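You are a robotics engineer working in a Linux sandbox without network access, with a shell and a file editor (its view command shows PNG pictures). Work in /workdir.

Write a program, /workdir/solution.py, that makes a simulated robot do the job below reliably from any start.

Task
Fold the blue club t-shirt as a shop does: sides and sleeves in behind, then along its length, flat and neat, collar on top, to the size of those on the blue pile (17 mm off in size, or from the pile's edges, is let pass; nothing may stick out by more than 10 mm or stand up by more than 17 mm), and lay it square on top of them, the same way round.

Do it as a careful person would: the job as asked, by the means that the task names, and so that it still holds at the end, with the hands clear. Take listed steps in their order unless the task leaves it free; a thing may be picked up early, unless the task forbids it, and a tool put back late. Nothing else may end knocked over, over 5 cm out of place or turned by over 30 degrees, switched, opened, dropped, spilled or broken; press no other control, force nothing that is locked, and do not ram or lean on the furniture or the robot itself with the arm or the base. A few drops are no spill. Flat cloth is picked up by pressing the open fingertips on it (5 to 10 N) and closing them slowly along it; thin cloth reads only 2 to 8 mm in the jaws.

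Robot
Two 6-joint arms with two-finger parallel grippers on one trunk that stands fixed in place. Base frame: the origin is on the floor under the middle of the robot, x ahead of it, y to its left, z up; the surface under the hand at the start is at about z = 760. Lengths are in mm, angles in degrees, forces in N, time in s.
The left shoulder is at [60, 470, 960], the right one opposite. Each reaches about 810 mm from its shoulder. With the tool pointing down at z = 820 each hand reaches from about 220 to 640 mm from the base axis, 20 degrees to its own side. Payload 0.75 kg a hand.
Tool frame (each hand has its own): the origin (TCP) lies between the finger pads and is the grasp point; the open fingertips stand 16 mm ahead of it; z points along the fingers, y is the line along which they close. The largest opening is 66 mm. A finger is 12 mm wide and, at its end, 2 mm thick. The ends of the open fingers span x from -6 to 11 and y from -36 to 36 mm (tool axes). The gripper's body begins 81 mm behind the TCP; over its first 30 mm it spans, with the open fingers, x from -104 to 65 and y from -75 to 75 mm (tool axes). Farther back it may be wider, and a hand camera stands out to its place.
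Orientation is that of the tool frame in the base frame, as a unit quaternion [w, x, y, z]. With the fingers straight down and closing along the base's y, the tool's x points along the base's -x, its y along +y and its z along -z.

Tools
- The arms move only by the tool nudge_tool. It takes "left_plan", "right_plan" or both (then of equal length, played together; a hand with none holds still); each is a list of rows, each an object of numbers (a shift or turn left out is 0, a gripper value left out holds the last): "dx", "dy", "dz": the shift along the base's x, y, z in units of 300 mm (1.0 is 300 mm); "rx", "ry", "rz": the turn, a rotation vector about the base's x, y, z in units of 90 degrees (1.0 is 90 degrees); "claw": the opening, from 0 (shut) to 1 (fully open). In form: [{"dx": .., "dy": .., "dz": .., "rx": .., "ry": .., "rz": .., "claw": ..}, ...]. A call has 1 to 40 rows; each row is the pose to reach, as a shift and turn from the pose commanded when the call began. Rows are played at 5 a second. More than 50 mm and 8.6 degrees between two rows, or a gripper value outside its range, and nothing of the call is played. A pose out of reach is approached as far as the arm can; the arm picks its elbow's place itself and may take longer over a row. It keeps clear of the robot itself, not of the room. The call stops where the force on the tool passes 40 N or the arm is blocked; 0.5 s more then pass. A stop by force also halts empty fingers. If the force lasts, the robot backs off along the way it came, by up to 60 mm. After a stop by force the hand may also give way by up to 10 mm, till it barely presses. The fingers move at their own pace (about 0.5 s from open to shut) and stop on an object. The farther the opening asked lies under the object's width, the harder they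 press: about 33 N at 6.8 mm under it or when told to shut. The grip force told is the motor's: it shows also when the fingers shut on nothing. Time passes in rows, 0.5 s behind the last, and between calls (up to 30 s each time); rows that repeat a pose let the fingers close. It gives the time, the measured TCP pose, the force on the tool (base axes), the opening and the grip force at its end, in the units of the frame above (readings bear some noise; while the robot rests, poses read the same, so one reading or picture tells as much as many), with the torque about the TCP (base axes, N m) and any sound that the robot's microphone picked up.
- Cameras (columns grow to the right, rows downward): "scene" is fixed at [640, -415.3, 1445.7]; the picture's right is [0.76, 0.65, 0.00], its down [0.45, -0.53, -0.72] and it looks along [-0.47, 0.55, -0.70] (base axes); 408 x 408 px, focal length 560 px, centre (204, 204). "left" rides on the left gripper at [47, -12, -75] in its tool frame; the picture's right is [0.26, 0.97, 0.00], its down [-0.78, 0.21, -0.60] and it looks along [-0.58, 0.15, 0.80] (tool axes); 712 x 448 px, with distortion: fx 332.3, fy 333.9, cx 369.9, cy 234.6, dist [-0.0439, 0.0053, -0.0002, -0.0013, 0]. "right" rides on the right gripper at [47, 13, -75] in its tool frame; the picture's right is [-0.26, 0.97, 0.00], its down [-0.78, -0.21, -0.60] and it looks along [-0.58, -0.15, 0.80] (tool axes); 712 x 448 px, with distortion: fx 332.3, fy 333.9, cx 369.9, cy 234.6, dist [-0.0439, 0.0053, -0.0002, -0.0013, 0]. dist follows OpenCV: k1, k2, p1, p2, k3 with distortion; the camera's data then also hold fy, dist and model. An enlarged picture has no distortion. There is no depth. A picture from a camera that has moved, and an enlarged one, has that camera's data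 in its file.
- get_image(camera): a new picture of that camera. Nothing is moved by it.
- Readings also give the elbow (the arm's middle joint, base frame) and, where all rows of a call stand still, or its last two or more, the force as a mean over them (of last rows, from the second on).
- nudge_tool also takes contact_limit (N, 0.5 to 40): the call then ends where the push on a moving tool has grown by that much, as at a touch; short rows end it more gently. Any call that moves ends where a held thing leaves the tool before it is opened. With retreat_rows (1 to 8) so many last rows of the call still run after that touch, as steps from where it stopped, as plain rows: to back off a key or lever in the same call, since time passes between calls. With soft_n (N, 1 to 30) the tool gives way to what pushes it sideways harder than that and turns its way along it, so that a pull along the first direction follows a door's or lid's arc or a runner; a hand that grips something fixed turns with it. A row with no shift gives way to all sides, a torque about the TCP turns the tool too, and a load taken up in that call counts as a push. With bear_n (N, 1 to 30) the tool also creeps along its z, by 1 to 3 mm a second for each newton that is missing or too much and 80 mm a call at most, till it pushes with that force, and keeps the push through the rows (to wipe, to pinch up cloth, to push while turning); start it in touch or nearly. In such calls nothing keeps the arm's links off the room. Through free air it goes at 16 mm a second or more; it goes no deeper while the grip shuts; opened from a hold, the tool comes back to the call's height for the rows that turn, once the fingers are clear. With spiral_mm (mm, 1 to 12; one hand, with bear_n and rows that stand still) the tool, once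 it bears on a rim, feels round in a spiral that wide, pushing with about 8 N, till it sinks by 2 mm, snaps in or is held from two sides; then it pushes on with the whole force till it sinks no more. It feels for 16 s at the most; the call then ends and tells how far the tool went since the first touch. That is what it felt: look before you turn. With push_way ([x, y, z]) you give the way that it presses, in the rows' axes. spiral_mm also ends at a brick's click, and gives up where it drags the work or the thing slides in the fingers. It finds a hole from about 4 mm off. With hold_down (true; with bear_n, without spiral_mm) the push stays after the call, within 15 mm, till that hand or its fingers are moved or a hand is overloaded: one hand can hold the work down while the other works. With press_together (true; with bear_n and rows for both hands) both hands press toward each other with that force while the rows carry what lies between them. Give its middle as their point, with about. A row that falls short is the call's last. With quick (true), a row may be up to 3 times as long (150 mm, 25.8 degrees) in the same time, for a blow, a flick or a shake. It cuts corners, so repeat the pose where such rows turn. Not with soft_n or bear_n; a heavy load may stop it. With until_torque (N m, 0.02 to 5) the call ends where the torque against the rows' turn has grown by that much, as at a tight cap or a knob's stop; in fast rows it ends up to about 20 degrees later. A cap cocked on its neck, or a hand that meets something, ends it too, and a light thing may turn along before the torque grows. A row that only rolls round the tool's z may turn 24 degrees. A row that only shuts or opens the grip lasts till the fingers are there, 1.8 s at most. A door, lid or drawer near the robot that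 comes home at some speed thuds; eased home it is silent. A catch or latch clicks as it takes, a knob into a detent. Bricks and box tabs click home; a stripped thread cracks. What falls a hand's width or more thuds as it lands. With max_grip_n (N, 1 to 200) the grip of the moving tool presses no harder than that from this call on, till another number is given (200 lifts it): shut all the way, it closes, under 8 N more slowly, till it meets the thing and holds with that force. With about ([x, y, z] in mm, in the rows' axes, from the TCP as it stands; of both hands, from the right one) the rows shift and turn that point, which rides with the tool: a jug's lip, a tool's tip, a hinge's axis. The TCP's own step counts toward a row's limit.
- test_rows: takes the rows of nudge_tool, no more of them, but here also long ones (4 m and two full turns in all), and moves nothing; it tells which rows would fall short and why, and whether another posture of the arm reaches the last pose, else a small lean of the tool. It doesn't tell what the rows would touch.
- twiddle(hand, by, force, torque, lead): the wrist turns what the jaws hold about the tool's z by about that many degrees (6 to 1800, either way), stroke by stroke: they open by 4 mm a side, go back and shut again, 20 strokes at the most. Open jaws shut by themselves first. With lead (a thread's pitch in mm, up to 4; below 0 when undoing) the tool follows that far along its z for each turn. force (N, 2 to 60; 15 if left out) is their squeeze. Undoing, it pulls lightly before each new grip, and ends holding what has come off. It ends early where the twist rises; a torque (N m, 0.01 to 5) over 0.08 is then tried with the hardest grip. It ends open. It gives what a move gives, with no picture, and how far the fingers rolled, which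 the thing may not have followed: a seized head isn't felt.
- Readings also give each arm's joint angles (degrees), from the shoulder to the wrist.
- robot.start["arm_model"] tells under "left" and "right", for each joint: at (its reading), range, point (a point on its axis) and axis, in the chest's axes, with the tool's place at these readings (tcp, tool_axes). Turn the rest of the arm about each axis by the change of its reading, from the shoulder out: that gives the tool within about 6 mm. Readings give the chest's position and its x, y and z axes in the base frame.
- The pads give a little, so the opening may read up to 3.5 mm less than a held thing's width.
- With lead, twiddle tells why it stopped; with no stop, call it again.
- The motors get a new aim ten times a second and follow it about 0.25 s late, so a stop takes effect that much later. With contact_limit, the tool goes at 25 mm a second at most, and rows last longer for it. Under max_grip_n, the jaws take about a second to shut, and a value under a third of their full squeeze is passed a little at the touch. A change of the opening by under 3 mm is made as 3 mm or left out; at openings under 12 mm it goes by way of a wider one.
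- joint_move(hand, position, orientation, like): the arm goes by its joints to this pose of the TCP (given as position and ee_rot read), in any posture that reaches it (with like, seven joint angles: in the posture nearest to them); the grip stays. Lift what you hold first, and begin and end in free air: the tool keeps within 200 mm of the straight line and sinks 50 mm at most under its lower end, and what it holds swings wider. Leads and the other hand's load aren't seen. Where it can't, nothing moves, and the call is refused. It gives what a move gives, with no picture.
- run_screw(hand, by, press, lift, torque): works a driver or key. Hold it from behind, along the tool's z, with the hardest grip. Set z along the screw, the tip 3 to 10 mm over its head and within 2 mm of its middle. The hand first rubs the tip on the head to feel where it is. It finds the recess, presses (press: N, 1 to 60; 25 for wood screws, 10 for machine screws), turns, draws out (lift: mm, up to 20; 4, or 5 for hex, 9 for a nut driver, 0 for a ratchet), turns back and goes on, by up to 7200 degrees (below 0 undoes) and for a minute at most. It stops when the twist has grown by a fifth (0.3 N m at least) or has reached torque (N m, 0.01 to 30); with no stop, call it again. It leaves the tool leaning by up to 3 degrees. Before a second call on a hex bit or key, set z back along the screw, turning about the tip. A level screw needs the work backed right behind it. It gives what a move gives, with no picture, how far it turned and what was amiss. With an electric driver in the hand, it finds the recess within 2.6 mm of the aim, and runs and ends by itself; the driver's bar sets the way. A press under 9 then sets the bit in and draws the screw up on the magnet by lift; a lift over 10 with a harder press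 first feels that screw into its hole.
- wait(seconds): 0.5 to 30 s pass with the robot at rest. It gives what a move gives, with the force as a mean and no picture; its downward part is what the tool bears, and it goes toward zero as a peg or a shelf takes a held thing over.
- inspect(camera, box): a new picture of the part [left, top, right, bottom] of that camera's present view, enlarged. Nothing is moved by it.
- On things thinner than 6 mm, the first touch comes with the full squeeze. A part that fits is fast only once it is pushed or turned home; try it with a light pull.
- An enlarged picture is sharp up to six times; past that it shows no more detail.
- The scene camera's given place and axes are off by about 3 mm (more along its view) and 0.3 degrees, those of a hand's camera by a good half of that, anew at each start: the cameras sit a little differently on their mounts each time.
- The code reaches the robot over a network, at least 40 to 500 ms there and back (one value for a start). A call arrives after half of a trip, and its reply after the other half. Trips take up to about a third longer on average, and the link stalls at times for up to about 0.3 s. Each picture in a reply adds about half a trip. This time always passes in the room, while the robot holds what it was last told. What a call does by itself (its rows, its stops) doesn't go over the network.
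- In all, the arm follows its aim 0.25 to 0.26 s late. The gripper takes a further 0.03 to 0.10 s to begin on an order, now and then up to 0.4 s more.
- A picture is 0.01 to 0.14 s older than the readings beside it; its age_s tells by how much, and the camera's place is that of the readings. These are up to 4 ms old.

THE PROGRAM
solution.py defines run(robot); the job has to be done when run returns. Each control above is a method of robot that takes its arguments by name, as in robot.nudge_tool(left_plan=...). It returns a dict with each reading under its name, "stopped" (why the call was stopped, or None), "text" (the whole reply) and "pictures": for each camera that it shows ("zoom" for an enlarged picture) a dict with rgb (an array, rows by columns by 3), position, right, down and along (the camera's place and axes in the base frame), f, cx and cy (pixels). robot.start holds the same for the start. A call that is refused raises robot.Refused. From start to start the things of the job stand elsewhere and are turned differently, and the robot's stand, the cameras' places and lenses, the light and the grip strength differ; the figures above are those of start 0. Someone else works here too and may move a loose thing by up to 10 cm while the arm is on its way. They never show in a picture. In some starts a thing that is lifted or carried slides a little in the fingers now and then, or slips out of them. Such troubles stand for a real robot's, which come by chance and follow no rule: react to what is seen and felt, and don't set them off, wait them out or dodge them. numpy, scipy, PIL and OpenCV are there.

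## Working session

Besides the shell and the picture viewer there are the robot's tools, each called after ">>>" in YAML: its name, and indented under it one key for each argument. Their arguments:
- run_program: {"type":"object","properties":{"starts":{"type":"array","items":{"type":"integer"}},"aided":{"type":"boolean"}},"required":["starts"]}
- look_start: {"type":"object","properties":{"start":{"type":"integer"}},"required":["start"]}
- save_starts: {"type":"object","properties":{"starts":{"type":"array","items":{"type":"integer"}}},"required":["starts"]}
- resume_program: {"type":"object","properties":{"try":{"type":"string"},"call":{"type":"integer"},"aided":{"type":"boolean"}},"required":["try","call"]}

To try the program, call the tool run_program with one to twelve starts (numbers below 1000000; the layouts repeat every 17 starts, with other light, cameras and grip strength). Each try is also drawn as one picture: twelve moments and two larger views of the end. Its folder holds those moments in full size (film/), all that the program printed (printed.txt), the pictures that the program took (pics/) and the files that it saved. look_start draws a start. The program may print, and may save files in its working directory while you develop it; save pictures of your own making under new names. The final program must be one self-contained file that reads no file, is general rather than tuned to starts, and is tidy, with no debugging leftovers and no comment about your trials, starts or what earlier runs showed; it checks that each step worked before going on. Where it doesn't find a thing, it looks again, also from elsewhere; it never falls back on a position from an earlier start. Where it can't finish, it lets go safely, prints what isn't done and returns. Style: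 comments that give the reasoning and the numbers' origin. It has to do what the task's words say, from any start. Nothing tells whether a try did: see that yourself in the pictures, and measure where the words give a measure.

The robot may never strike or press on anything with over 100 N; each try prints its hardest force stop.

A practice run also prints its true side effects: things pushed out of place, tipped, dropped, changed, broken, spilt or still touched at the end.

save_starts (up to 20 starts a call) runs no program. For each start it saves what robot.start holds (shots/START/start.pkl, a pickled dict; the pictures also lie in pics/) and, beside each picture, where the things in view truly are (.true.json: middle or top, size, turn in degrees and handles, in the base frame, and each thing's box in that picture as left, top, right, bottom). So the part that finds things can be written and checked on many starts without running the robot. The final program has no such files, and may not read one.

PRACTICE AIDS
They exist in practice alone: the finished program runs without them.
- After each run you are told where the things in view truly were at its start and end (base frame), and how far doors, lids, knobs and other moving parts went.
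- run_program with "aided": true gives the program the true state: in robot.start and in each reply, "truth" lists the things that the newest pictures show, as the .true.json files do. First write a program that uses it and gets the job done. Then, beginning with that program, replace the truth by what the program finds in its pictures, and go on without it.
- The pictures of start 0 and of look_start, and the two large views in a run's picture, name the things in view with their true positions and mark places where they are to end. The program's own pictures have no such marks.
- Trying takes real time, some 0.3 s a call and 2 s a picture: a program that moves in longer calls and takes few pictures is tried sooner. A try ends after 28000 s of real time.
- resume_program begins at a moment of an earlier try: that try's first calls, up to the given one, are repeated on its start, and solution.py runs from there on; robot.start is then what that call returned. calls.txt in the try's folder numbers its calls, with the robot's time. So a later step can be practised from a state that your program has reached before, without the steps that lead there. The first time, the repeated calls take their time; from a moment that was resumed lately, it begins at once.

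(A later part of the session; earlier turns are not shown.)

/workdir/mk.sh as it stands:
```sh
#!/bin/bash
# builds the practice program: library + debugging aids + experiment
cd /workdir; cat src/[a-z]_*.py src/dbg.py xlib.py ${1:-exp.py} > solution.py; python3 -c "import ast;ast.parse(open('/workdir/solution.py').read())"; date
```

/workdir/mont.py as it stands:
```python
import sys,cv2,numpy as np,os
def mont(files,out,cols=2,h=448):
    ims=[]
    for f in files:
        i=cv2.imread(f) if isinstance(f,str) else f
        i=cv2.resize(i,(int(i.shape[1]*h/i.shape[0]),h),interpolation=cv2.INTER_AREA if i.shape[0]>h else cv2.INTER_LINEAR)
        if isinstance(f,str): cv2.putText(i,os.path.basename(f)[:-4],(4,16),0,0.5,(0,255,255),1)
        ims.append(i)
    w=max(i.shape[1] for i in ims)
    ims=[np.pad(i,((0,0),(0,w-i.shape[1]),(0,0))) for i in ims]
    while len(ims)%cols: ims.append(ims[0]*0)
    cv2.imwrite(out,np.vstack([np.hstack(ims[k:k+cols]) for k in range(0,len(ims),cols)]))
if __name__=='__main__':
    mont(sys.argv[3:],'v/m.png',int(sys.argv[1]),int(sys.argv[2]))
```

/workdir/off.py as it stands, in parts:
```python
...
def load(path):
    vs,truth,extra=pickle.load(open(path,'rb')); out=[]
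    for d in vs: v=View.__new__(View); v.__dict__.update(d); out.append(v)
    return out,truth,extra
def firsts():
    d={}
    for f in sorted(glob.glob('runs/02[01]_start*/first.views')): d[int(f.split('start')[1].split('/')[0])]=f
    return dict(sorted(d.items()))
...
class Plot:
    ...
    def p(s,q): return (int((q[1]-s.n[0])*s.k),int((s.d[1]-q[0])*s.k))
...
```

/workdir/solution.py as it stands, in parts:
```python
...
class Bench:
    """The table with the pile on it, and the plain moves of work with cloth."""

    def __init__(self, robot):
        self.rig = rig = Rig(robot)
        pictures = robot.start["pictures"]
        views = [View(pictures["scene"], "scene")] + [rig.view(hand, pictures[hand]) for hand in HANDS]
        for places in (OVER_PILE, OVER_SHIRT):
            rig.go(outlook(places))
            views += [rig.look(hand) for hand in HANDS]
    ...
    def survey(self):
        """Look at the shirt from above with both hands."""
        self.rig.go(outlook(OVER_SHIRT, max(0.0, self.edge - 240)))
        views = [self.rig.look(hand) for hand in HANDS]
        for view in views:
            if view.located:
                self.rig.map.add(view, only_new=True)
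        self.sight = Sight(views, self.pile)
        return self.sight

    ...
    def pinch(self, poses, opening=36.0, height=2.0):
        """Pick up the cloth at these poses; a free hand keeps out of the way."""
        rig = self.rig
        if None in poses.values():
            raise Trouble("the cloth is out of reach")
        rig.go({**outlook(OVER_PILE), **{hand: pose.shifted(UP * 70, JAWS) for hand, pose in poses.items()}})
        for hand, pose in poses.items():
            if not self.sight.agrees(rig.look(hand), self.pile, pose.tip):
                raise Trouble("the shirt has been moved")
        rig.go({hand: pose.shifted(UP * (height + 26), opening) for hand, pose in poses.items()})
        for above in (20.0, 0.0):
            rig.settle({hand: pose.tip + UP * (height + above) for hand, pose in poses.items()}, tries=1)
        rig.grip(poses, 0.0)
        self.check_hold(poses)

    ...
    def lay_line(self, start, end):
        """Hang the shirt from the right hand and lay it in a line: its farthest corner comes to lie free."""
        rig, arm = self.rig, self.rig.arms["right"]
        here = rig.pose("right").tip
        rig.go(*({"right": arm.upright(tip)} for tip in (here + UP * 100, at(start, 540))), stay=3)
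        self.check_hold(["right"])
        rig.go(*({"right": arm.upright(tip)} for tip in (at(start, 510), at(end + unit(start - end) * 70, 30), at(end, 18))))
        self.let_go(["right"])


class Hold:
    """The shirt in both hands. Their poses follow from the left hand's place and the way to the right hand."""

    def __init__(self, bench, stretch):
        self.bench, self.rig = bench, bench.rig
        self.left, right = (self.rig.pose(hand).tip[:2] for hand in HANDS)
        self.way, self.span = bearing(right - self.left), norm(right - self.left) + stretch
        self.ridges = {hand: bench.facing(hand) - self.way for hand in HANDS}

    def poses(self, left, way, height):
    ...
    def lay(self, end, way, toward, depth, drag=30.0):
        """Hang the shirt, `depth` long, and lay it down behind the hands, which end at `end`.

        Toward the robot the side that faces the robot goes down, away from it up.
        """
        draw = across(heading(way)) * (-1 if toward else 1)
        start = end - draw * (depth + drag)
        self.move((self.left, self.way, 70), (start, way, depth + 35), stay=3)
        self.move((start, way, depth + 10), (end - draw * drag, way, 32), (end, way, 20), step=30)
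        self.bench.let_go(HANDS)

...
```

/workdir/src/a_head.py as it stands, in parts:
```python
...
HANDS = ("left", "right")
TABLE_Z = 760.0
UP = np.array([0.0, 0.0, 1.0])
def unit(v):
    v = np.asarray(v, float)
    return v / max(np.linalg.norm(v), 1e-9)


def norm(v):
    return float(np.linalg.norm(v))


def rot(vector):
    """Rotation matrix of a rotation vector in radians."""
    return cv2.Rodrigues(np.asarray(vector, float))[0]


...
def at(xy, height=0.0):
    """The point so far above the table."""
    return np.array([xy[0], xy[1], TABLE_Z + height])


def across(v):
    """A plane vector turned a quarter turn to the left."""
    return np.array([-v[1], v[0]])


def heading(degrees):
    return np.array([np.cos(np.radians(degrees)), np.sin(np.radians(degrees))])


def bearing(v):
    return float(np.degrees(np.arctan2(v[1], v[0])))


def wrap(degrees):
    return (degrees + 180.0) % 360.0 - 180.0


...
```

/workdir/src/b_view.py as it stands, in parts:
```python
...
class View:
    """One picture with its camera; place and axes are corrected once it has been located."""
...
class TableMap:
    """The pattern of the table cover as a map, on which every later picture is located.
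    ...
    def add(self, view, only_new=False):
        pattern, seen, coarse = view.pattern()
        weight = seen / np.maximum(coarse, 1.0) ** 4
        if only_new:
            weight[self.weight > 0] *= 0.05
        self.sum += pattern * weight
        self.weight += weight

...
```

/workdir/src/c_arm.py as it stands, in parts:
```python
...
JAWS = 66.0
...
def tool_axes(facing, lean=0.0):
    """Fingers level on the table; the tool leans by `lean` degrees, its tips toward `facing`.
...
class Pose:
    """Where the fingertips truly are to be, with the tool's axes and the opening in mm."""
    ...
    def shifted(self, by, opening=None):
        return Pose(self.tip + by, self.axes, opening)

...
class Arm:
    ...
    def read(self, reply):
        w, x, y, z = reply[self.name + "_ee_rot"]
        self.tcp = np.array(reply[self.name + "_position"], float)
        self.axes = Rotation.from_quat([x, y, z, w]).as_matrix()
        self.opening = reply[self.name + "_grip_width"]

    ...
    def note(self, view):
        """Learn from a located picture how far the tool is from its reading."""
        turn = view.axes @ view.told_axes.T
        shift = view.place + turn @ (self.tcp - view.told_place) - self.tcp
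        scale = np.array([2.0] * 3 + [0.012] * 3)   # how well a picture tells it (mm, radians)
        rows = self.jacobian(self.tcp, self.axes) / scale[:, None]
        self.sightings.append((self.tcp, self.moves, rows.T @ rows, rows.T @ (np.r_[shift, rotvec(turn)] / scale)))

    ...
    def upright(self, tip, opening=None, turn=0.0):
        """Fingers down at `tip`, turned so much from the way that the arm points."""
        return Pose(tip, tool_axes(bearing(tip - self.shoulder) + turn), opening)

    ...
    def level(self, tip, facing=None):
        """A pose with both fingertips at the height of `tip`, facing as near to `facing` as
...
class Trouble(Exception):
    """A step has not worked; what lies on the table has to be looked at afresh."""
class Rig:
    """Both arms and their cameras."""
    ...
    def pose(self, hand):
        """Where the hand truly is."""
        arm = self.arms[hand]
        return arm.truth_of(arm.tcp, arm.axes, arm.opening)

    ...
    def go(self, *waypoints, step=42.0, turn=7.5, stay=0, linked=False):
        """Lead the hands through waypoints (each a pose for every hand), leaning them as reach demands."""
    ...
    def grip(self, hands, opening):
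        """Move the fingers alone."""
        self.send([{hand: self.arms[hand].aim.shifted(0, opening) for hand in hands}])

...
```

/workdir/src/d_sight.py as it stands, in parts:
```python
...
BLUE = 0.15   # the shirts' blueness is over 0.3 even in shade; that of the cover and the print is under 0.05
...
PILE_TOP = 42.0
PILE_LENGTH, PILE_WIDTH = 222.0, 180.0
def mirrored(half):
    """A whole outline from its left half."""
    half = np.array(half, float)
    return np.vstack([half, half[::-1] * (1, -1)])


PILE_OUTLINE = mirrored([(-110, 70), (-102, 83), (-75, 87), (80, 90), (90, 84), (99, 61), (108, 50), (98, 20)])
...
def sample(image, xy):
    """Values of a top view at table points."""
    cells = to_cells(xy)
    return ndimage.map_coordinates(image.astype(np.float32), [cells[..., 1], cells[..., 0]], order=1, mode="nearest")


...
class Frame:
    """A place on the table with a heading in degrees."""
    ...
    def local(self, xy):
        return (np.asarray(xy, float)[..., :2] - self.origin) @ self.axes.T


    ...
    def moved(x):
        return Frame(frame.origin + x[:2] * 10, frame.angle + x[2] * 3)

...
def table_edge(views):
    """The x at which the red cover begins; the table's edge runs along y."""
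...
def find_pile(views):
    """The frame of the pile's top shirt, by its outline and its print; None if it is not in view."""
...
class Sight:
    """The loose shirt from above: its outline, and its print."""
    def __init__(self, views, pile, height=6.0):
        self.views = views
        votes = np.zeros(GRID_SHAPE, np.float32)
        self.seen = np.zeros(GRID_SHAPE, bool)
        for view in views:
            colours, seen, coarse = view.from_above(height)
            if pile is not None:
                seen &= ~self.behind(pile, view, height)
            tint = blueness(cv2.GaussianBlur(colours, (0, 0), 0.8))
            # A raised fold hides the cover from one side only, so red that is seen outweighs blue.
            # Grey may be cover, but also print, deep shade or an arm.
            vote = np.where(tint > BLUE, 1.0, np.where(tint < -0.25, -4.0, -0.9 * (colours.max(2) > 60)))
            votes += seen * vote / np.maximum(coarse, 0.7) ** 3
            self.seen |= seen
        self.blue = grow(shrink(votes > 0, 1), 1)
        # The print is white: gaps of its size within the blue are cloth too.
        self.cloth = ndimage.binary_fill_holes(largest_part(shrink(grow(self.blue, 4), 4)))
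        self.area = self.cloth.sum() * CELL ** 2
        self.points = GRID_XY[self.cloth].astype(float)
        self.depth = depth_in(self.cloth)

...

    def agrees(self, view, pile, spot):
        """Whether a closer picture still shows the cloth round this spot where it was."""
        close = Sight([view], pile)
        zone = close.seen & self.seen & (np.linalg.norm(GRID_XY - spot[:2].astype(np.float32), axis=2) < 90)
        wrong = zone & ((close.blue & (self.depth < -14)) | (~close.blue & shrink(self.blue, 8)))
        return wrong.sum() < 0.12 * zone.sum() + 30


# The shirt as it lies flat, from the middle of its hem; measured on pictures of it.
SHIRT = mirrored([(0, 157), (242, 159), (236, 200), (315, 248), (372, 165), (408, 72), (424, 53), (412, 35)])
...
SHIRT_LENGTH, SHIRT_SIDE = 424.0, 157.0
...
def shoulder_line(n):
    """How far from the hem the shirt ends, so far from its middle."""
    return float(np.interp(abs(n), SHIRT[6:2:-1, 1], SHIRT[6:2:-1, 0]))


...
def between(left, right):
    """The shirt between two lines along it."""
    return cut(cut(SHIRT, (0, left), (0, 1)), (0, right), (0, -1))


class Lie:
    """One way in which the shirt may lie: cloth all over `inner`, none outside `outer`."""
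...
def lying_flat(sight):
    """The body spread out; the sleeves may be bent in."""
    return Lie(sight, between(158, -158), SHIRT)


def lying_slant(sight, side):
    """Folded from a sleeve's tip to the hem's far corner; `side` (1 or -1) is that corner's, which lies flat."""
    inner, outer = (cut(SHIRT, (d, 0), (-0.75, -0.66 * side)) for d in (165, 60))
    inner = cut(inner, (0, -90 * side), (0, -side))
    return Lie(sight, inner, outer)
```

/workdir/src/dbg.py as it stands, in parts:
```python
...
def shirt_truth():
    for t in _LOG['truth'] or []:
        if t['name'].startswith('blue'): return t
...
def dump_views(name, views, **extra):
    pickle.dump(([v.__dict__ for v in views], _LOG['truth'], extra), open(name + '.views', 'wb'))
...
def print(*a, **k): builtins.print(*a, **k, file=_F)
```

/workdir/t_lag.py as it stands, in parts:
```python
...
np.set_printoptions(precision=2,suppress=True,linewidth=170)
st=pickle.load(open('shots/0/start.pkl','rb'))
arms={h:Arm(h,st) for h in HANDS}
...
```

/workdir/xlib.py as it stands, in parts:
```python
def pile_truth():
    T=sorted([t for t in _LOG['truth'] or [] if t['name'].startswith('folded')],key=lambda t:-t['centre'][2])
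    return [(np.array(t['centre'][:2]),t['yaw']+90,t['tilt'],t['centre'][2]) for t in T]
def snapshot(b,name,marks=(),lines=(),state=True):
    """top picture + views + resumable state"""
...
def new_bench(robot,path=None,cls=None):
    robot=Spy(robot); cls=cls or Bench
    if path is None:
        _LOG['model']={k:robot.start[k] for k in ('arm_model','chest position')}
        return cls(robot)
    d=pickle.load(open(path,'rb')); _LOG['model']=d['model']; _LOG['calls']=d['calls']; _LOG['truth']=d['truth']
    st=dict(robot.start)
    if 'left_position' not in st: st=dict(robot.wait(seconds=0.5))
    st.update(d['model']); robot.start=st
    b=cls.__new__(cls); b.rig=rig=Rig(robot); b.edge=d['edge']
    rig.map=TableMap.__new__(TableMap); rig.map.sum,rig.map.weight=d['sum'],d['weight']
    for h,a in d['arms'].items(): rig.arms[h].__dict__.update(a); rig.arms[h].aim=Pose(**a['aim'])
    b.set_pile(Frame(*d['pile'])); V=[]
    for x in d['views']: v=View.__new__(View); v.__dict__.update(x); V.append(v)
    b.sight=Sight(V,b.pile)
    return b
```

```bash
cd /workdir && python3 - <<'E'
import pickle
d=pickle.load(open('shots/0/start.pkl','rb')); print(d['arm_model']['left']['range'], d['arm_model']['right']['range'], d['arm_model']['right']['at'])
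s=open('src/d_sight.py').read()
s=s.replace('''            vote = np.where(tint > BLUE, 1.0, np.where(tint < -0.25, -4.0, -0.9 * (colours.max(2) > 60)))
''','''            light = colours.max(2)
            blue = tint > BLUE * np.clip(light / 70, 0.35, 1)   # in deep shade all colours fade
            vote = np.where(blue, 1.0, np.where(tint < -0.25, -4.0, -0.9 * (light > 60)))
''')
s=s.replace('''    def agrees(self''','''    def reach(self, point, way, most=70.0):
        """How far the cloth goes on from a point in this direction; negative if it ends before the point."""
        steps = np.arange(-most, most, 0.5)
        inside = sample(self.depth, point + np.outer(steps, way)) > 0
        return float(steps[np.flatnonzero(inside)[-1]]) if inside.any() else -most

    def agrees(self''')
open('src/d_sight.py','w').write(s)
E
cat > src/e_cloth.py <<'E'

# ---------------------------------------------------------------- handling cloth

# Hand poses (x, y, height, facing, lean) whose pictures together show the whole work place,
# and those that show the pile's side of the table.
OVER_SHIRT = {"left": (370, 170, 410, -60, 10), "right": (332, -410, 435, 108, -12)}
OVER_PILE = {"left": (290, 400, 420, -15, -4), "right": (374, -300, 400, 10, -8)}


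def outlook(places, ahead=0.0):
    return {hand: Pose(at((x + ahead, y), height), tool_axes(facing, lean), JAWS)
            for hand, (x, y, height, facing, lean) in places.items()}


class Bench:
    """The table with the pile on it, and the plain moves of work with cloth."""

    def __init__(self, robot):
        self.rig = rig = Rig(robot)
        pictures = robot.start["pictures"]
        views = [View(pictures["scene"], "scene")] + [rig.view(hand, pictures[hand]) for hand in HANDS]
        for places in (OVER_PILE, OVER_SHIRT):
            rig.go(outlook(places))
            views += [rig.look(hand) for hand in HANDS]
        rig.map = TableMap(views)
        for hand, view in zip(HANDS, views[-2:]):
            rig.arms[hand].note(view)
        self.edge = table_edge(views)
        self.set_pile(find_pile(views[-4:]))
        self.sight = Sight(views[-2:], self.pile)

    def set_pile(self, frame):
        self.pile = frame
        for arm in self.rig.arms.values():
            arm.pile = frame

    def look(self, hands):
        """Pictures from these hands; what they show of the cover for the first time extends the map."""
        views = [self.rig.look(hand) for hand in hands]
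        for view in views:
            if view.located:
                self.rig.map.add(view, only_new=True)
        return views

    def survey(self):
        """Look at the shirt from above with both hands."""
        self.rig.go(outlook(OVER_SHIRT, max(0.0, self.edge - 240)))
        self.sight = Sight(self.look(HANDS), self.pile)
        return self.sight

    def stance(self, hand, spot, facing, most=110.0):
        """The pose that pinches up a ridge along `facing` at a spot, or None if that is out of reach."""
        arm = self.rig.arms[hand]
        if abs(wrap(facing - bearing(spot - arm.shoulder[:2]))) > most:
            facing += 180
        return arm.level(at(spot), facing)

    def take(self, choose, opening=36.0, least=0.3):
        """Pinch the cloth at the poses that `choose` picks from a sight; a miss is followed by a fresh look."""
        for miss in range(3):
            poses = choose(self.sight)
            if None in poses.values():
                raise Trouble("the cloth is out of reach")
            if self.pinch(poses, opening + 4 * miss, 1.5 - 2 * miss):
                if min(self.rig.arms[hand].opening for hand in poses) > least:
                    return
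                self.let_go(poses, opening)
            self.survey()
        raise Trouble("the fingers got no hold of the cloth")

    def pinch(self, poses, opening, height):
        """Shut the fingers on the table at these poses, unless a look from close by shows the shirt moved."""
        rig = self.rig
        rig.go({**outlook(OVER_PILE), **{hand: pose.shifted(UP * 70, JAWS) for hand, pose in poses.items()}})
        if not all([self.sight.agrees(rig.look(hand), self.pile, pose.tip) for hand, pose in poses.items()]):
            print('DBG moved')
            return False
        rig.go({hand: pose.shifted(UP * (height + 26), opening) for hand, pose in poses.items()})
        for above in (20.0, 0.0):
            rig.settle({hand: pose.tip + UP * (height + above) for hand, pose in poses.items()}, tries=1)
        rig.grip(poses, 0.0)
        print('DBG pinch', {h: (rig.pose(h).tip - p.tip, rig.arms[h].opening, round(p.facing()), round(np.degrees(np.arccos(-p.axes[2, 2])))) for h, p in poses.items()})
        return True

    def check_hold(self, hands):
        for hand in hands:
            if self.rig.arms[hand].opening < 0.2:   # empty jaws read 0, two layers of cloth about 2
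                raise Trouble("the cloth has slipped from the %s hand" % hand)

    def let_go(self, hands, opening=30.0):
        self.rig.grip(hands, opening)
        self.rig.go({hand: self.rig.pose(hand).shifted(UP * 90) for hand in hands})

    def put_down(self):
        """After a mishap: lower whatever the hands still hold onto the free part of the table, and let go."""
        arms = self.rig.arms
        holding = [hand for hand in HANDS if 0.2 <= arms[hand].opening < 15]
        if holding:
            tips = {hand: self.rig.pose(hand).tip for hand in holding}
            middle = np.mean(list(tips.values()), 0)
            if middle[2] > TABLE_Z + 40:
                shift = np.array([self.edge + 150, min(middle[1], -80.0), middle[2]]) - middle
                self.rig.go(*({hand: arms[hand].upright(np.r_[(tip + shift)[:2], z]) for hand, tip in tips.items()}
                              for z in (max(middle[2], TABLE_Z + 200), TABLE_Z + 35)), linked=True)
        self.let_go(HANDS, JAWS)

    def lay_line(self, start, end):
        """Hang the shirt from the right hand and lay it in a line: its farthest corner comes to lie free."""
        rig, arm = self.rig, self.rig.arms["right"]
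        here = rig.pose("right").tip
        rig.go(*({"right": arm.upright(tip)} for tip in (here + UP * 100, at(start, 540))), stay=3)
        self.check_hold(["right"])
        rig.go(*({"right": arm.upright(tip)} for tip in (at(start, 510), at(end + unit(start - end) * 70, 30), at(end, 18))))
        self.let_go(["right"])


class Hold:
    """The shirt in both hands. Their poses follow from the left hand's place and the way to the right hand."""

    def __init__(self, bench, stretch):
        self.bench, self.rig = bench, bench.rig
        self.left, right = (self.rig.pose(hand).tip[:2] for hand in HANDS)
        self.way, self.span = bearing(right - self.left), norm(right - self.left) + stretch
        self.ridges = {hand: self.rig.pose(hand).facing() - self.way for hand in HANDS}

    def poses(self, left, way, height, tilt=0.0):
        """With a tilt, the fingers point away from the robot by so many degrees."""
        tips = {"left": at(left, height), "right": at(left + heading(way) * self.span, height)}
        tilted = rot(np.r_[heading(way), 0] * np.radians(tilt))
        poses = {}
        for hand, tip in tips.items():
            arm = self.rig.arms[hand]
            turn = wrap(way + self.ridges[hand] - bearing(tip - arm.shoulder))
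            poses[hand] = Pose(tip, tilted @ arm.upright(tip, None, np.clip(turn, -150, 150)).axes)
        return poses

    def move(self, *places, **options):
        self.rig.go(*(self.poses(*place) for place in places), linked=True, **options)
        self.bench.check_hold(HANDS)

    def settle(self, *place):
        self.rig.settle({hand: pose.tip for hand, pose in self.poses(*place).items()}, 2.5, 1)

    def lay(self, end, way, toward, depth, drag=30.0, low=20.0):
        """Hang the shirt, `depth` long, and lay it down behind the hands, which end at `end`.

        Toward the robot the side that faces the robot goes down, away from it up.
        """
        draw = across(heading(way)) * (-1 if toward else 1)
        start = end - draw * (depth + drag)
        start[0] = max(start[0], 230.0)   # nearer than this the right arm can't stand upright
        self.move((self.left, self.way, 70), (start, way, depth + 35), stay=3)
        self.move((start, way, depth + 10), (end - draw * drag, way, low + 12), (end, way, low), step=30)
E
cat > src/f_fold.py <<'E'

# ---------------------------------------------------------------- spreading and folding

FITS = 0.07   # share of an outline that may differ from a known way of lying; wrong ones differ by 0.17 or more
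HALF_WIDTH = 91.0
INSET = 13.0


class Folder(Bench):

    def collar_room(self):
        """The y up to which the shirt may lie without touching the pile."""
        return min(self.pile(PILE_OUTLINE)[:, 1].min() - 30, 110.0)

    def line_out(self, spot, leftward):
        """Lay the shirt in a line from the tip that `spot` picks."""
        def choose(sight):
            point, out = spot(sight)
            return {"right": self.stance("right", point, bearing(-out))}

        self.take(choose, 40.0)
        left, right = np.array([self.edge + 150, 20.0]), np.array([self.edge + 190, -530.0])
        self.lay_line(*((right, left) if leftward else (left, right)))
        self.survey()

    def open_out(self):
        """Take the line by both ends and lay it away from the robot, so that the collar comes near."""
        self.take(lambda sight: {hand: self.stance(hand, point, bearing(-out))
                                 for hand, (point, out) in zip(HANDS, sight.ends())})
        end = np.array([max(620.0, self.edge + 340), min(60.0, self.collar_room())])
        Hold(self, 10).lay(end, -92, False, 335)
        self.let_go(HANDS)
        self.survey()

    def side_stances(self, lie, side, collar, hem):
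        """The left hand on the shoulder and the right on the hem, so far from the shirt's middle."""
        frame, poses = lie.frame, {}
        for hand, point, end in (("left", (shoulder_line(collar), side * collar), 1), ("right", (0, side * hem), -1)):
            way = frame.axes[0] * end
            spot = frame(point) + way * (self.sight.reach(frame(point), way, 30) - INSET)
            poses[hand] = self.stance(hand, spot, bearing(-way))
        return poses

    def known_lies(self):
        flat = lying_flat(self.sight)
        lies = [(flat, 1), (flat, -1)] + [(lying_slant(self.sight, side), side) for side in (1, -1)]
        print('DBG lies', [(round(float(l.misfit), 3), bool(l.front), round(l.frame.angle)) for l, _ in lies])
        return [(lie, side) for lie, side in lies if lie.misfit < FITS]

    def side_hold(self):
        """A side of the shirt that lies flat and that both hands reach."""
        for lie, side in self.known_lies():
            for collar in (145, 120, 95):
                poses = self.side_stances(lie, side, collar, SHIRT_SIDE - INSET)
                if None not in poses.values():
                    return lie, side, poses
        raise Trouble("no side of the shirt is in reach")

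    def lay_flat(self):
        """Hang the shirt by one side and lay it front up, the collar to the left."""
        chosen = []

        def choose(sight):
            chosen[:] = self.side_hold()
            return chosen[2]

        self.take(choose)
        lie, side, _ = chosen
        toward = (side == 1) == bool(lie.front)
        end = np.array([self.edge + (35 if toward else 325), self.collar_room() - 60])
        Hold(self, 10).lay(end, -90, toward, 400, 20)
        self.let_go(HANDS)
        self.survey()

    def tuck_near(self):
        """Hang the shirt from the near fold line and lay it toward the robot: that side ends up behind."""
        self.take(lambda sight: self.side_stances(lying_flat(sight), 1, HALF_WIDTH, HALF_WIDTH), 30.0, 1.2)
        end = np.array([self.edge + 28, min(self.collar_room(), 55.0) - 36])
        hold = Hold(self, 10)
        hold.lay(end, -90, True, 340, 25, 14)
        hold.settle(end, -90, 12)
        self.let_go(HANDS)
        self.survey()

    def far_fold(self, sight):
        lie = Lie(sight, between(HALF_WIDTH, -158), between(HALF_WIDTH, -250))
        frame = lie.frame
        near = [np.median([sight.reach(frame((d, HALF_WIDTH)), frame.axes[1], 30) for d in ds]) + HALF_WIDTH
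                for ds in (range(240, 380, 10), range(20, 160, 10))]
        print('DBG half', lie.misfit, near, frame.origin, frame.angle)
        return self.side_stances(lie, -1, 2 * HALF_WIDTH - near[0], 2 * HALF_WIDTH - near[1])

    def tuck_far(self):
        """Lift the far fold line till its side hangs free, and lay it back with that side swung under."""
        self.take(self.far_fold, 30.0, 1.2)
        hold = Hold(self, 10)
        inward = -across(heading(hold.way))

        def places(*path):
            return [(hold.left + inward * by, hold.way, height) for by, height in path]

        hold.move(*places((8, 45), (45, 115), (100, 160), (140, 170)), step=25, stay=2)
        hold.move(*places((135, 145), (90, 100), (40, 52), (5, 22), (-4, 12)), step=18)
        hold.settle(*places((-4, 12))[0])
        self.let_go(HANDS)
        self.survey()
E
cat > src/g_pile.py <<'E'

# ---------------------------------------------------------------- the pile

SHARPEST = 0.24   # degrees a millimetre: two fingertips steer the pile round a radius of 240 mm


def pushed(poses, face, length, turn):
    """Where piles (rows of x, y, angle) get by an arc; `face` is the push's way from the collar's, in degrees."""
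    way = np.radians(poses[..., 2] + face + turn / 2)
    return poses + np.stack(np.broadcast_arrays(length * np.cos(way), length * np.sin(way), turn), -1)


def points_of(poses, points):
    """Points of the pile for each of many poses: an array of poses by points by x and y."""
    cos, sin = (f(np.radians(poses[:, 2:])) for f in (np.cos, np.sin))
    d, n = np.asarray(points, float).T
    return np.stack([poses[:, :1] + d * cos - n * sin, poses[:, 1:2] + d * sin + n * cos], -1)


def pose_of(frame):
    return np.r_[frame.origin, wrap(frame.angle)]


class Mover(Folder):

    def see_pile(self):
        """Find the pile afresh from straight above it."""
        views = []
        for offset, facing in (((-20, 0), 0), ((10, 30), -60)):
            self.rig.go({"left": Pose(at(self.pile.origin + offset, 330), tool_axes(facing, -10), JAWS)})
            views += self.look(["left"])
        self.pile_views = views
        frame = find_pile(views)
        if frame is None:
            raise Trouble("the pile is not in view")
        self.set_pile(frame)
        print('DBG pile', pose_of(frame), pile_truth())

    def push(self, face, length, turn):
        """Push the pile along an arc with both open fingertips, low on one of its sides."""
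        rig, start = self.rig, pose_of(self.pile)
        half = (PILE_WIDTH if face % 180 else PILE_LENGTH) / 2 + 8
        self.set_pile(None)

        def behind(share, gap, height):
            pile = pushed(start, face, length * share, turn * share)
            tip = at(pile[:2] - heading(pile[2] + face) * (half + gap), height)
            # Pushing toward its own shoulder the hand goes backward, as the wrist can't roll that far.
            facing = pile[2] + face
            backward = abs(wrap(facing - bearing(tip - rig.arms["left"].shoulder))) > 125
            return {"left": Pose(tip, tool_axes(facing + 180 * backward, 0 if backward else 10), JAWS)}

        rig.go(behind(0, 35, 110), behind(0, 35, 16))
        rig.settle({"left": behind(0, 35, 10)["left"].tip}, 3, 1)
        rig.go(*(behind(share, 0, 10) for share in np.linspace(0, 1 + 6 / length, 2 + int(length / 20))), step=11)
        rig.go(behind(1, 25, 14), behind(1, 35, 110))
        end = pushed(start, face, length, turn)
        print('DBG pushed', face, length, turn, end)
        self.set_pile(Frame(end[:2], end[2]))

    def next_push(self, miss, barred):
        """The first of the one or two pushes that leave the least `miss` (mm, for rows of poses)."""
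        legs = np.array([(face, length, length * SHARPEST * steer) for face in (0, 90, 180, 270)
                         for length in np.arange(0, 310, 10.0) for steer in np.linspace(-1, 1, 9 if length else 1)])
        effort = 0.02 * legs[:, 1] + 0.05 * np.abs(legs[:, 2]) + 3 * (legs[:, 1] > 0)
        first = pushed(pose_of(self.pile), *legs.T)
        best = (np.inf, None)
        for i in np.flatnonzero((barred(first) <= 0) & (legs[:, 1] > 0)):
            ends = pushed(first[i], *legs.T)
            best = min(best, (effort[i] + np.min(effort + miss(ends) + np.maximum(barred(ends), 0)), i))
        return legs[best[1]]

    def bring_within_reach(self, strip_end):
        shoulder = self.rig.arms["right"].shoulder[:2]
        box = mirrored([(-111, 92), (111, 92)])

        def barred(poses):
            corners = points_of(poses, box)
            return np.maximum(self.edge + 5 - corners[..., 0].min(1), strip_end + 20 - corners[..., 1].min(1))

        def miss(poses, spare=14.0):
            far, near = np.linalg.norm(points_of(poses, [(130, -80), (-112, -80)]) - shoulder, axis=2).T
            return np.maximum(np.maximum(far - 790, near - 745) + spare, 0)

        for _ in range(5):
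            if miss(pose_of(self.pile)[None], 0.0)[0] <= 0:
                return
            self.push(*self.next_push(miss, barred))
            self.see_pile()
        raise Trouble("the pile could not be brought within reach")

    def stack(self):
        sight = self.sight
        lie = Lie(sight, between(HALF_WIDTH, -HALF_WIDTH), between(HALF_WIDTH, -HALF_WIDTH))
        frame = lie.frame
        top = SHIRT_LENGTH + np.mean([sight.reach(frame((SHIRT_LENGTH, n)), frame.axes[0], 30) for n in (-53, 53)])
        sides = [sight.reach(frame((top - 228, s * HALF_WIDTH)), frame.axes[1] * s, 30) + HALF_WIDTH for s in (1, -1)]
        print('DBG strip', lie.misfit, top, sides)
        spots = {h: frame((top - 228, s * (w - 14))) for h, s, w in zip(HANDS, (1, -1), sides)}
        self.take(lambda sight: {h: self.stance(h, spots[h], frame.angle - 90 * s, 160) for h, s in zip(HANDS, (1, -1))}, 32.0, 2.0)
        hold = Hold(self, 8)
        pile, way = self.pile, self.pile.angle - 90
        self.set_pile(None)

        def over(d, height, tilt=0.0):
            return pile((d, hold.span / 2)), way, PILE_TOP + height, tilt

        hold.move((hold.left, hold.way, 60), (hold.left + (10, 20), hold.way, 270), step=25, stay=2)
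        dbg_hang(self, 'hang1')
        hold.move(over(0, 260), over(130, 250), step=30, stay=3)
        dbg_hang(self, 'hang2')
        hold.move(over(130, 228), over(10, 120, 20), over(-90, 32, 45), over(-112, 16, 50), step=18)
        hold.settle(*over(-112, 14, 50))
        dbg_hang(self, 'laid')
        print('DBG laid', {h: pile.local(self.rig.pose(h).tip) for h in HANDS}, {h: self.rig.pose(h).tip[2] for h in HANDS})
        self.rig.grip(HANDS, 26)
        back = np.r_[-pile.axes[0], 0.4]
        self.rig.go(*({h: self.rig.pose(h).shifted(by) for h in HANDS} for by in (back * 35, back * 45 + UP * 90)))
        self.set_pile(pile)
E
cat >> xlib.py <<'E'
def dbg_hang(b,name):
    b.rig.robot.get_image(camera='scene')
    for h in HANDS: b.rig.robot.get_image(camera=h)
    t=shirt_truth(); print(name,t)
def pile_shot(b,name):
    b.rig.go({'right':outlook(OVER_PILE)['right']})
    V=[]
    for off,f in (((-20,0),0),((10,30),-60),((60,-60),60)):
        b.rig.go({'left':Pose(at(b.pile.origin+off,330),tool_axes(f,-10),JAWS)}); V+=b.look(['left'])
    dump_views(name,V,edge=b.edge,pile=(b.pile.origin,b.pile.angle))
    t=shirt_truth(); p,a,_,_=pile_truth()[0]; F=Frame(p,a)
    print(name,'pile',pile_truth(),'seen',pose_of(b.pile)); print(name,'corners',F.local(np.array(t['corners'])).round().tolist(),'neck',F.local(np.array(t['neck'])),'top',t['top_z'],t)
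E
cat > exp.py <<'E'
def run(robot):
    b=new_bench(robot,cls=Mover)
    try:
        b.line_out(lambda s:s.tip(heading(-90),18),False); snapshot(b,'s1',state=False)
        b.line_out(lambda s:s.ends()[0],True); snapshot(b,'s2',state=False)
        b.open_out(); snapshot(b,'s3')
        b.lay_flat(); snapshot(b,'s4')
        f=lying_flat(b.sight); print('flat',f.misfit,f.front)
        if not f.front or f.misfit>FITS: b.lay_flat(); snapshot(b,'s4b')
        b.tuck_near(); snapshot(b,'s5')
        b.tuck_far(); snapshot(b,'s6')
        b.see_pile(); b.bring_within_reach(b.sight.points[:,1].max())
        b.survey(); snapshot(b,'s7')
        b.stack(); pile_shot(b,'s8')
    except Trouble as e:
        print('TROUBLE',e); b.put_down(); b.survey(); snapshot(b,'trouble')
E
./mk.sh; cat > t6.py <<'E'
exec(open('off.py').read())
import pickle
st=pickle.load(open('shots/0/start.pkl','rb'))
class R: start=st
for k,f in firsts().items():
    V,T,ex=load(f); b=Mover.__new__(Mover); b.rig=Rig(R); b.edge=table_edge(V); b.set_pile(find_pile(V[-2:]+V[3:5])); h=pose_of(b.pile); out=[]
    def push(face,l,t):
        e=pushed(pose_of(b.pile),face,l,t); out.append((int(face),int(l),int(t))); b.set_pile(Frame(e[:2],e[2]))
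    b.push=push; b.see_pile=lambda:None; t=time.time()
    try: b.bring_within_reach(55)
    except Trouble as e: print(e)
    print(k,b.edge,h,out,pose_of(b.pile),round(time.time()-t,1))
E
python3 t6.py
```

```text
[[-175.0, 175.0], [-104.0, 70.0], [0.0, 0.0], [2.0, 178.0], [-175.0, 175.0], [-105.0, 126.0], [-175.0, 175.0]] [[-175.0, 175.0], [-104.0, 70.0], [0.0, 0.0], [2.0, 178.0], [-175.0, 175.0], [-105.0, 126.0], [-175.0, 175.0]] [40.3, 6.28, 0.0, 82.41, -0.03, 92.58, 40.08]
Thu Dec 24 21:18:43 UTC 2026
0 294.0 [568.2 215.2   0.3] [(180, 90, -21)] [479.7 231.6 -21.3] 0.3
1 241.5 [441.7 361.2  29.3] [(270, 170, -40)] [468.1 193.2 -11.5] 0.3
2 243.0 [499.4 414.7  25.4] [(270, 200, -48)] [504.2 214.7 -22.6] 0.4
3 283.5 [432.7 396.2   0.5] [(270, 160, -9)] [420.7 236.6  -9.1] 0.3
4 244.5 [464.9 292.  -27.8] [(270, 50, 6)] [443.9 246.7 -21.8] 0.3
5 243.0 [489.  452.2   4. ] [(270, 210, -25)] [457.4 244.6 -21.2] 0.4
6 243.0 [423.4 359.4  -1.7] [(270, 100, -12)] [409.9 260.3 -13.7] 0.3
7 243.0 [474.  196.  -14.1] [] [474.  196.  -14.1] 0.0
8 244.5 [513.9 263.8  16.6] [(180, 140, -16)] [375.3 243.7  -0.2] 0.3
9 292.5 [471.2 309.7 -24.3] [(270, 80, 0)] [438.3 236.7 -24.3] 0.3
10 295.5 [500.8 252.5  -5.5] [(270, 60, -7)] [491.3 193.3 -12.7] 0.3
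11 241.5 [480.  356.9  14. ] [(270, 140, -33)] [473.2 217.  -19.6] 0.3
12 294.0 [482.5 259.6  18.7] [(180, 50, -12), (270, 40, -9)] [435.1 208.6  -2.9] 0.5
13 342.0 [586.3 357.   25.9] [(180, 90, -21), (270, 120, -21)] [485.8 214.4 -17.3] 0.6
14 292.5 [572.  222.4 -16.4] [(180, 40, -4), (270, 30, -3)] [522.4 207.6 -24.8] 0.5
15 342.0 [559.4 255.3  -5.9] [(180, 30, -5), (270, 60, -10)] [512.5 202.4 -22.1] 0.5
16 291.0 [524.9 239.2 -26.6] [(270, 30, 1)] [511.9 212.2 -24.8] 0.3
```

>>> run_program:
  starts: [0,1,3,5,7,8,9,12,13,14,15,16]
  aided: true

```text
start 0: the program ran to its end; ended at 302 s after 135 calls; force stops 0; side effects: none; picture: runs/024_start0/film.png
truly, at the start (base frame, mm): blue club t-shirt middle [469.0, 9.0, 782.0], its own corners (two of the hem, then the upper outer ends) [[516.0, 38.0, 763.0], [466.0, 3.0, 762.0], [429.0, 66.0, 761.0], [527.0, -99.0, 762.0]], the middle of its top edge [428.0, -32.0, 762.0], 22% lying open; folded club t-shirt middle [572.0, 216.0, 791.0], turned -89.0 degrees; folded club t-shirt middle [582.0, 219.0, 770.0], turned -92.0 degrees
truly, at the end (base frame, mm): blue club t-shirt middle [415.0, -141.0, 771.0], its own corners (two of the hem, then the upper outer ends) [[385.0, -376.0, 762.0], [464.0, -334.0, 762.0], [426.0, -25.0, 765.0], [441.0, -22.0, 763.0]], the middle of its top edge [416.0, 52.0, 762.0], 52% lying open; folded club t-shirt middle [572.0, 216.0, 791.0], turned -89.0 degrees

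start 1: the program ran to its end; ended at 120 s after 51 calls; force stops 0; side effects: none; picture: runs/024_start1/film.png
truly, at the start (base frame, mm): blue club t-shirt middle [395.0, 77.0, 782.0], its own corners (two of the hem, then the upper outer ends) [[450.0, 80.0, 763.0], [389.0, 73.0, 762.0], [389.0, 147.0, 761.0], [392.0, -46.0, 761.0]], the middle of its top edge [340.0, 62.0, 762.0], 22% lying open; folded club t-shirt middle [445.0, 362.0, 791.0], turned -61.0 degrees; folded club t-shirt middle [451.0, 366.0, 770.0], turned -64.0 degrees
truly, at the end (base frame, mm): blue club t-shirt middle [570.0, -135.0, 774.0], its own corners (two of the hem, then the upper outer ends) [[423.0, -128.0, 762.0], [621.0, 70.0, 771.0], [617.0, 58.0, 763.0], [593.0, -408.0, 763.0]], the middle of its top edge [491.0, -165.0, 766.0], 38% lying open; folded club t-shirt middle [445.0, 362.0, 791.0], turned -61.0 degrees

start 3: the program ran to its end; ended at 111 s after 51 calls; force stops 0; side effects: none; picture: runs/024_start3/film.png
truly, at the start (base frame, mm): blue club t-shirt middle [435.0, 150.0, 782.0], its own corners (two of the hem, then the upper outer ends) [[485.0, 175.0, 763.0], [431.0, 145.0, 762.0], [401.0, 211.0, 761.0], [481.0, 36.0, 762.0]], the middle of its top edge [390.0, 114.0, 762.0], 22% lying open; folded club t-shirt middle [452.0, 416.0, 791.0], turned -92.0 degrees; folded club t-shirt middle [462.0, 417.0, 770.0], turned -94.0 degrees
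truly, at the end (base frame, mm): blue club t-shirt middle [519.0, -175.0, 767.0], its own corners (two of the hem, then the upper outer ends) [[417.0, -145.0, 780.0], [618.0, 73.0, 766.0], [334.0, -49.0, 767.0], [618.0, -432.0, 775.0]], the middle of its top edge [418.0, -296.0, 762.0], 61% lying open

start 5: the program ran to its end; ended at 135 s after 65 calls; force stops 0; side effects: none; picture: runs/024_start5/film.png
truly, at the start (base frame, mm): blue club t-shirt middle [409.0, 146.0, 782.0], its own corners (two of the hem, then the upper outer ends) [[457.0, 174.0, 763.0], [406.0, 140.0, 762.0], [371.0, 204.0, 761.0], [464.0, 36.0, 762.0]], the middle of its top edge [367.0, 107.0, 762.0], 22% lying open; folded club t-shirt middle [492.0, 453.0, 791.0], turned -86.0 degrees; folded club t-shirt middle [504.0, 459.0, 770.0], turned -89.0 degrees
truly, at the end (base frame, mm): blue club t-shirt middle [695.0, -139.0, 778.0], its own corners (two of the hem, then the upper outer ends) [[729.0, -386.0, 769.0], [642.0, -330.0, 763.0], [741.0, -22.0, 763.0], [662.0, -66.0, 793.0]], the middle of its top edge [670.0, 56.0, 785.0], 32% lying open

start 7: the program ran to its end; ended at 129 s after 51 calls; force stops 0; side effects: none; picture: runs/024_start7/film.png
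truly, at the start (base frame, mm): blue club t-shirt middle [445.0, -115.0, 782.0], its own corners (two of the hem, then the upper outer ends) [[493.0, -87.0, 763.0], [442.0, -121.0, 762.0], [407.0, -57.0, 761.0], [501.0, -225.0, 762.0]], the middle of its top edge [403.0, -154.0, 762.0], 22% lying open; folded club t-shirt middle [476.0, 192.0, 791.0], turned -103.0 degrees; folded club t-shirt middle [485.0, 191.0, 770.0], turned -106.0 degrees
truly, at the end (base frame, mm): blue club t-shirt middle [545.0, -164.0, 770.0], its own corners (two of the hem, then the upper outer ends) [[552.0, 31.0, 761.0], [437.0, 39.0, 766.0], [409.0, -301.0, 774.0], [489.0, -266.0, 761.0]], the middle of its top edge [595.0, -349.0, 781.0], 50% lying open; folded club t-shirt middle [476.0, 192.0, 791.0], turned -103.0 degrees; folded club t-shirt middle [485.0, 191.0, 770.0], turned -106.0 degrees

start 8: the program ran to its end; ended at 170 s after 65 calls; force stops 0; side effects: none; picture: runs/024_start8/film.png
truly, at the start (base frame, mm): blue club t-shirt middle [418.0, -125.0, 782.0], its own corners (two of the hem, then the upper outer ends) [[468.0, -101.0, 763.0], [414.0, -131.0, 762.0], [385.0, -63.0, 761.0], [464.0, -239.0, 762.0]], the middle of its top edge [373.0, -161.0, 762.0], 22% lying open; folded club t-shirt middle [517.0, 263.0, 791.0], turned -73.0 degrees; folded club t-shirt middle [527.0, 274.0, 770.0], turned -76.0 degrees
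truly, at the end (base frame, mm): blue club t-shirt middle [692.0, -109.0, 783.0], its own corners (two of the hem, then the upper outer ends) [[646.0, -331.0, 769.0], [704.0, -312.0, 766.0], [755.0, -13.0, 763.0], [652.0, 1.0, 787.0]], the middle of its top edge [676.0, 65.0, 772.0], 26% lying open; folded club t-shirt middle [517.0, 263.0, 791.0], turned -73.0 degrees

start 9: the program ran to its end; ended at 48 s after 19 calls; force stops 0; side effects: none; picture: runs/024_start9/film.png
truly, at the start (base frame, mm): blue club t-shirt middle [441.0, -71.0, 782.0], its own corners (two of the hem, then the upper outer ends) [[494.0, -59.0, 763.0], [435.0, -76.0, 762.0], [422.0, -4.0, 761.0], [459.0, -193.0, 762.0]], the middle of its top edge [388.0, -96.0, 762.0], 22% lying open; folded club t-shirt middle [474.0, 309.0, 791.0], turned -114.0 degrees; folded club t-shirt middle [483.0, 314.0, 770.0], turned -116.0 degrees
truly, at the end (base frame, mm): blue club t-shirt middle [471.0, -143.0, 786.0], its own corners (two of the hem, then the upper outer ends) [[530.0, -145.0, 766.0], [507.0, -137.0, 761.0], [438.0, -45.0, 761.0], [531.0, -201.0, 761.0]], the middle of its top edge [405.0, -142.0, 762.0], 23% lying open; folded club t-shirt middle [474.0, 309.0, 791.0], turned -114.0 degrees; folded club t-shirt middle [483.0, 314.0, 770.0], turned -116.0 degrees

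start 12: the program ran to its end; ended at 398 s after 166 calls; force stops 0; side effects: club pile was pushed out of place; picture: runs/024_start12/film.png
truly, at the start (base frame, mm): blue club t-shirt middle [456.0, -50.0, 782.0], its own corners (two of the hem, then the upper outer ends) [[507.0, -28.0, 763.0], [451.0, -55.0, 762.0], [425.0, 13.0, 761.0], [495.0, -166.0, 762.0]], the middle of its top edge [409.0, -83.0, 762.0], 22% lying open; folded club t-shirt middle [488.0, 257.0, 791.0], turned -72.0 degrees; folded club t-shirt middle [497.0, 267.0, 770.0], turned -74.0 degrees
truly, at the end (base frame, mm): blue club t-shirt middle [445.0, 194.0, 815.0], its own corners (two of the hem, then the upper outer ends) [[502.0, 283.0, 803.0], [491.0, 93.0, 772.0], [539.0, 148.0, 804.0], [496.0, 267.0, 811.0]], the middle of its top edge [570.0, 192.0, 827.0], 36% lying open; folded club t-shirt middle [435.0, 190.0, 791.0], turned -87.0 degrees; folded club t-shirt middle [447.0, 194.0, 770.0], turned -90.0 degrees
truly, parts that move: clipper lever turns from 0 (shut) to 16 (open) degrees: -0 at the start, -0 to -0 on the way, -0 at the end; pliers handle turns from 0 (shut) to 32 (open) degrees: -0 at the start, -0 to -0 on the way, -0 at the end

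start 13: the program ran to its end; ended at 102 s after 46 calls; force stops 0; side effects: none; picture: runs/024_start13/film.png
truly, at the start (base frame, mm): blue club t-shirt middle [498.0, 87.0, 782.0], its own corners (two of the hem, then the upper outer ends) [[543.0, 119.0, 763.0], [495.0, 80.0, 762.0], [455.0, 141.0, 761.0], [563.0, -18.0, 762.0]], the middle of its top edge [460.0, 44.0, 762.0], 22% lying open; folded club t-shirt middle [594.0, 359.0, 791.0], turned -64.0 degrees; folded club t-shirt middle [601.0, 364.0, 770.0], turned -67.0 degrees
truly, at the end (base frame, mm): blue club t-shirt middle [562.0, -177.0, 765.0], its own corners (two of the hem, then the upper outer ends) [[670.0, -432.0, 774.0], [510.0, -222.0, 761.0], [671.0, 66.0, 776.0], [351.0, -290.0, 768.0]], the middle of its top edge [444.0, -43.0, 762.0], 72% lying open

start 14: the program ran to its end; ended at 218 s after 99 calls; force stops 0; side effects: none; picture: runs/024_start14/film.png
truly, at the start (base frame, mm): blue club t-shirt middle [490.0, -12.0, 782.0], its own corners (two of the hem, then the upper outer ends) [[539.0, 14.0, 763.0], [486.0, -18.0, 762.0], [454.0, 48.0, 761.0], [539.0, -125.0, 762.0]], the middle of its top edge [446.0, -49.0, 762.0], 22% lying open; folded club t-shirt middle [577.0, 222.0, 791.0], turned -107.0 degrees; folded club t-shirt middle [587.0, 223.0, 770.0], turned -109.0 degrees
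truly, at the end (base frame, mm): blue club t-shirt middle [408.0, -142.0, 771.0], its own corners (two of the hem, then the upper outer ends) [[390.0, -374.0, 762.0], [449.0, -352.0, 765.0], [390.0, -21.0, 765.0], [456.0, -38.0, 763.0]], the middle of its top edge [408.0, 50.0, 762.0], 50% lying open; folded club t-shirt middle [577.0, 222.0, 791.0], turned -107.0 degrees; folded club t-shirt middle [587.0, 223.0, 770.0], turned -109.0 degrees

start 15: the program ran to its end; ended at 130 s after 51 calls; force stops 0; side effects: none; picture: runs/024_start15/film.png
truly, at the start (base frame, mm): blue club t-shirt middle [538.0, -133.0, 782.0], its own corners (two of the hem, then the upper outer ends) [[593.0, -128.0, 763.0], [532.0, -137.0, 762.0], [529.0, -63.0, 761.0], [539.0, -256.0, 762.0]], the middle of its top edge [483.0, -150.0, 762.0], 22% lying open; folded club t-shirt middle [566.0, 253.0, 791.0], turned -95.0 degrees; folded club t-shirt middle [576.0, 251.0, 770.0], turned -98.0 degrees
truly, at the end (base frame, mm): blue club t-shirt middle [570.0, -150.0, 766.0], its own corners (two of the hem, then the upper outer ends) [[357.0, -294.0, 762.0], [385.0, 18.0, 775.0], [672.0, 58.0, 768.0], [665.0, -400.0, 768.0]], the middle of its top edge [561.0, -164.0, 766.0], 71% lying open; folded club t-shirt middle [566.0, 253.0, 791.0], turned -95.0 degrees; folded club t-shirt middle [576.0, 251.0, 770.0], turned -98.0 degrees

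start 16: the program ran to its end; ended at 414 s after 170 calls; force stops 0; side effects: none; picture: runs/024_start16/film.png
truly, at the start (base frame, mm): blue club t-shirt middle [414.0, 24.0, 782.0], its own corners (two of the hem, then the upper outer ends) [[463.0, 50.0, 763.0], [410.0, 18.0, 762.0], [378.0, 84.0, 761.0], [464.0, -88.0, 762.0]], the middle of its top edge [370.0, -13.0, 762.0], 22% lying open; folded club t-shirt middle [532.0, 238.0, 791.0], turned -116.0 degrees; folded club t-shirt middle [541.0, 242.0, 770.0], turned -119.0 degrees
truly, at the end (base frame, mm): blue club t-shirt middle [418.0, -143.0, 771.0], its own corners (two of the hem, then the upper outer ends) [[402.0, -364.0, 762.0], [525.0, -291.0, 773.0], [415.0, -48.0, 777.0], [409.0, -27.0, 765.0]], the middle of its top edge [410.0, 41.0, 762.0], 50% lying open; folded club t-shirt middle [518.0, 207.0, 791.0], turned -116.0 degrees; folded club t-shirt middle [527.0, 210.0, 770.0], turned -119.0 degrees
truly, parts that move: pliers handle turns from 0 (shut) to 32 (open) degrees: -0 at the start, -0 to -0 on the way, -0 at the end; clipper lever turns from 0 (shut) to 16 (open) degrees: -0 at the start, -0 to -0 on the way, -0 at the end
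```

```bash
cd /workdir; for s in 0 1 3 5 7 8 9 12 13 14 15 16; do echo "== $s"; grep "TROUBLE\|DBG lies\|DBG moved\|^flat\|DBG half\|DBG strip" runs/024_start$s/log.txt | cut -c1-220; done; python3 mont.py 4 300 runs/024_*/s3.png; cp v/m.png v/m3.png;  python3 mont.py 4 300 runs/024_*/s[4567]*.png
```

```text
== 0
DBG lies [(0.259, True, 73), (0.259, True, 73), (0.001, True, 137), (0.214, True, 7)]
DBG lies [(0.264, True, 74), (0.264, True, 74), (0.004, True, 138), (0.351, True, 30)]
flat 0.008826016489324219 True
DBG half 0.02298977740408019 [np.float64(88.75), np.float64(91.0)] [ 402.7 -357.9] 90.6370118826997
DBG half 0.02376745007951935 [np.float64(89.75), np.float64(90.5)] [ 402.1 -359.7] 90.15887808210407
TROUBLE the pile is not in view
== 1
DBG lies [(1.345, False, 208), (1.345, False, 208), (0.28, False, 116), (0.463, False, 240)]
TROUBLE no side of the shirt is in reach
== 3
DBG lies [(0.273, False, 283), (0.273, False, 283), (0.177, False, 346), (0.001, False, 217)]
TROUBLE no side of the shirt is in reach
== 5
DBG lies [(0.246, True, 73), (0.246, True, 73), (0.001, True, 138), (0.207, True, 7)]
flat 0.7596653456627036 False
DBG lies [(0.76, False, 82), (0.76, False, 82), (0.67, False, 154), (0.595, False, 244)]
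TROUBLE no side of the shirt is in reach
== 7
DBG lies [(0.355, False, 272), (0.355, False, 272), (0.485, False, 329), (0.321, True, 228)]
TROUBLE no side of the shirt is in reach
== 8
DBG lies [(0.256, True, 75), (0.256, True, 75), (0.001, True, 139), (0.201, True, 9)]
flat 0.7891550361674792 False
DBG lies [(0.789, False, 180), (0.789, False, 180), (0.721, False, 81), (0.734, False, 90)]
TROUBLE no side of the shirt is in reach
== 9
TROUBLE a move was stopped: stopped in row 9 (right hand): the held thing left the tool; the commanded pose is now the measured one
== 12
DBG lies [(0.247, True, 74), (0.247, True, 74), (0.001, True, 138), (0.199, True, 7)]
flat 0.00480278667182717 True
DBG half 0.03722265150678883 [np.float64(88.0), np.float64(91.5)] [ 410.4 -360.7] 91.04456167681535
DBG strip 0.04530360531309298 417.0 [90.5, 62.5]
== 13
TROUBLE the cloth has slipped from the left hand
== 14
DBG lies [(0.218, True, 72), (0.218, True, 72), (0.005, True, 138), (0.168, True, 6)]
flat 0.006505837670558447 True
DBG half 0.0362751603627516 [np.float64(90.75), np.float64(90.25)] [ 402.3 -369.5] 89.8989087494764
TROUBLE the pile is not in view
== 15
DBG lies [(0.177, False, 269), (0.177, False, 269), (0.084, False, 145), (0.111, False, 204)]
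TROUBLE no side of the shirt is in reach
== 16
DBG lies [(0.213, True, 73), (0.213, True, 73), (0.0, True, 139), (0.165, True, 7)]
flat 0.020444304174776006 True
DBG half 0.04183363424193051 [np.float64(86.75), np.float64(91.5)] [ 405.8 -363.6] 91.4062471091258
DBG half 0.0389891059850924 [np.float64(87.75), np.float64(90.75)] [ 413.6 -365. ] 92.47036316987028
DBG strip 0.013186029935851747 422.25 [92.0, 81.5]
TROUBLE the fingers got no hold of the cloth
```

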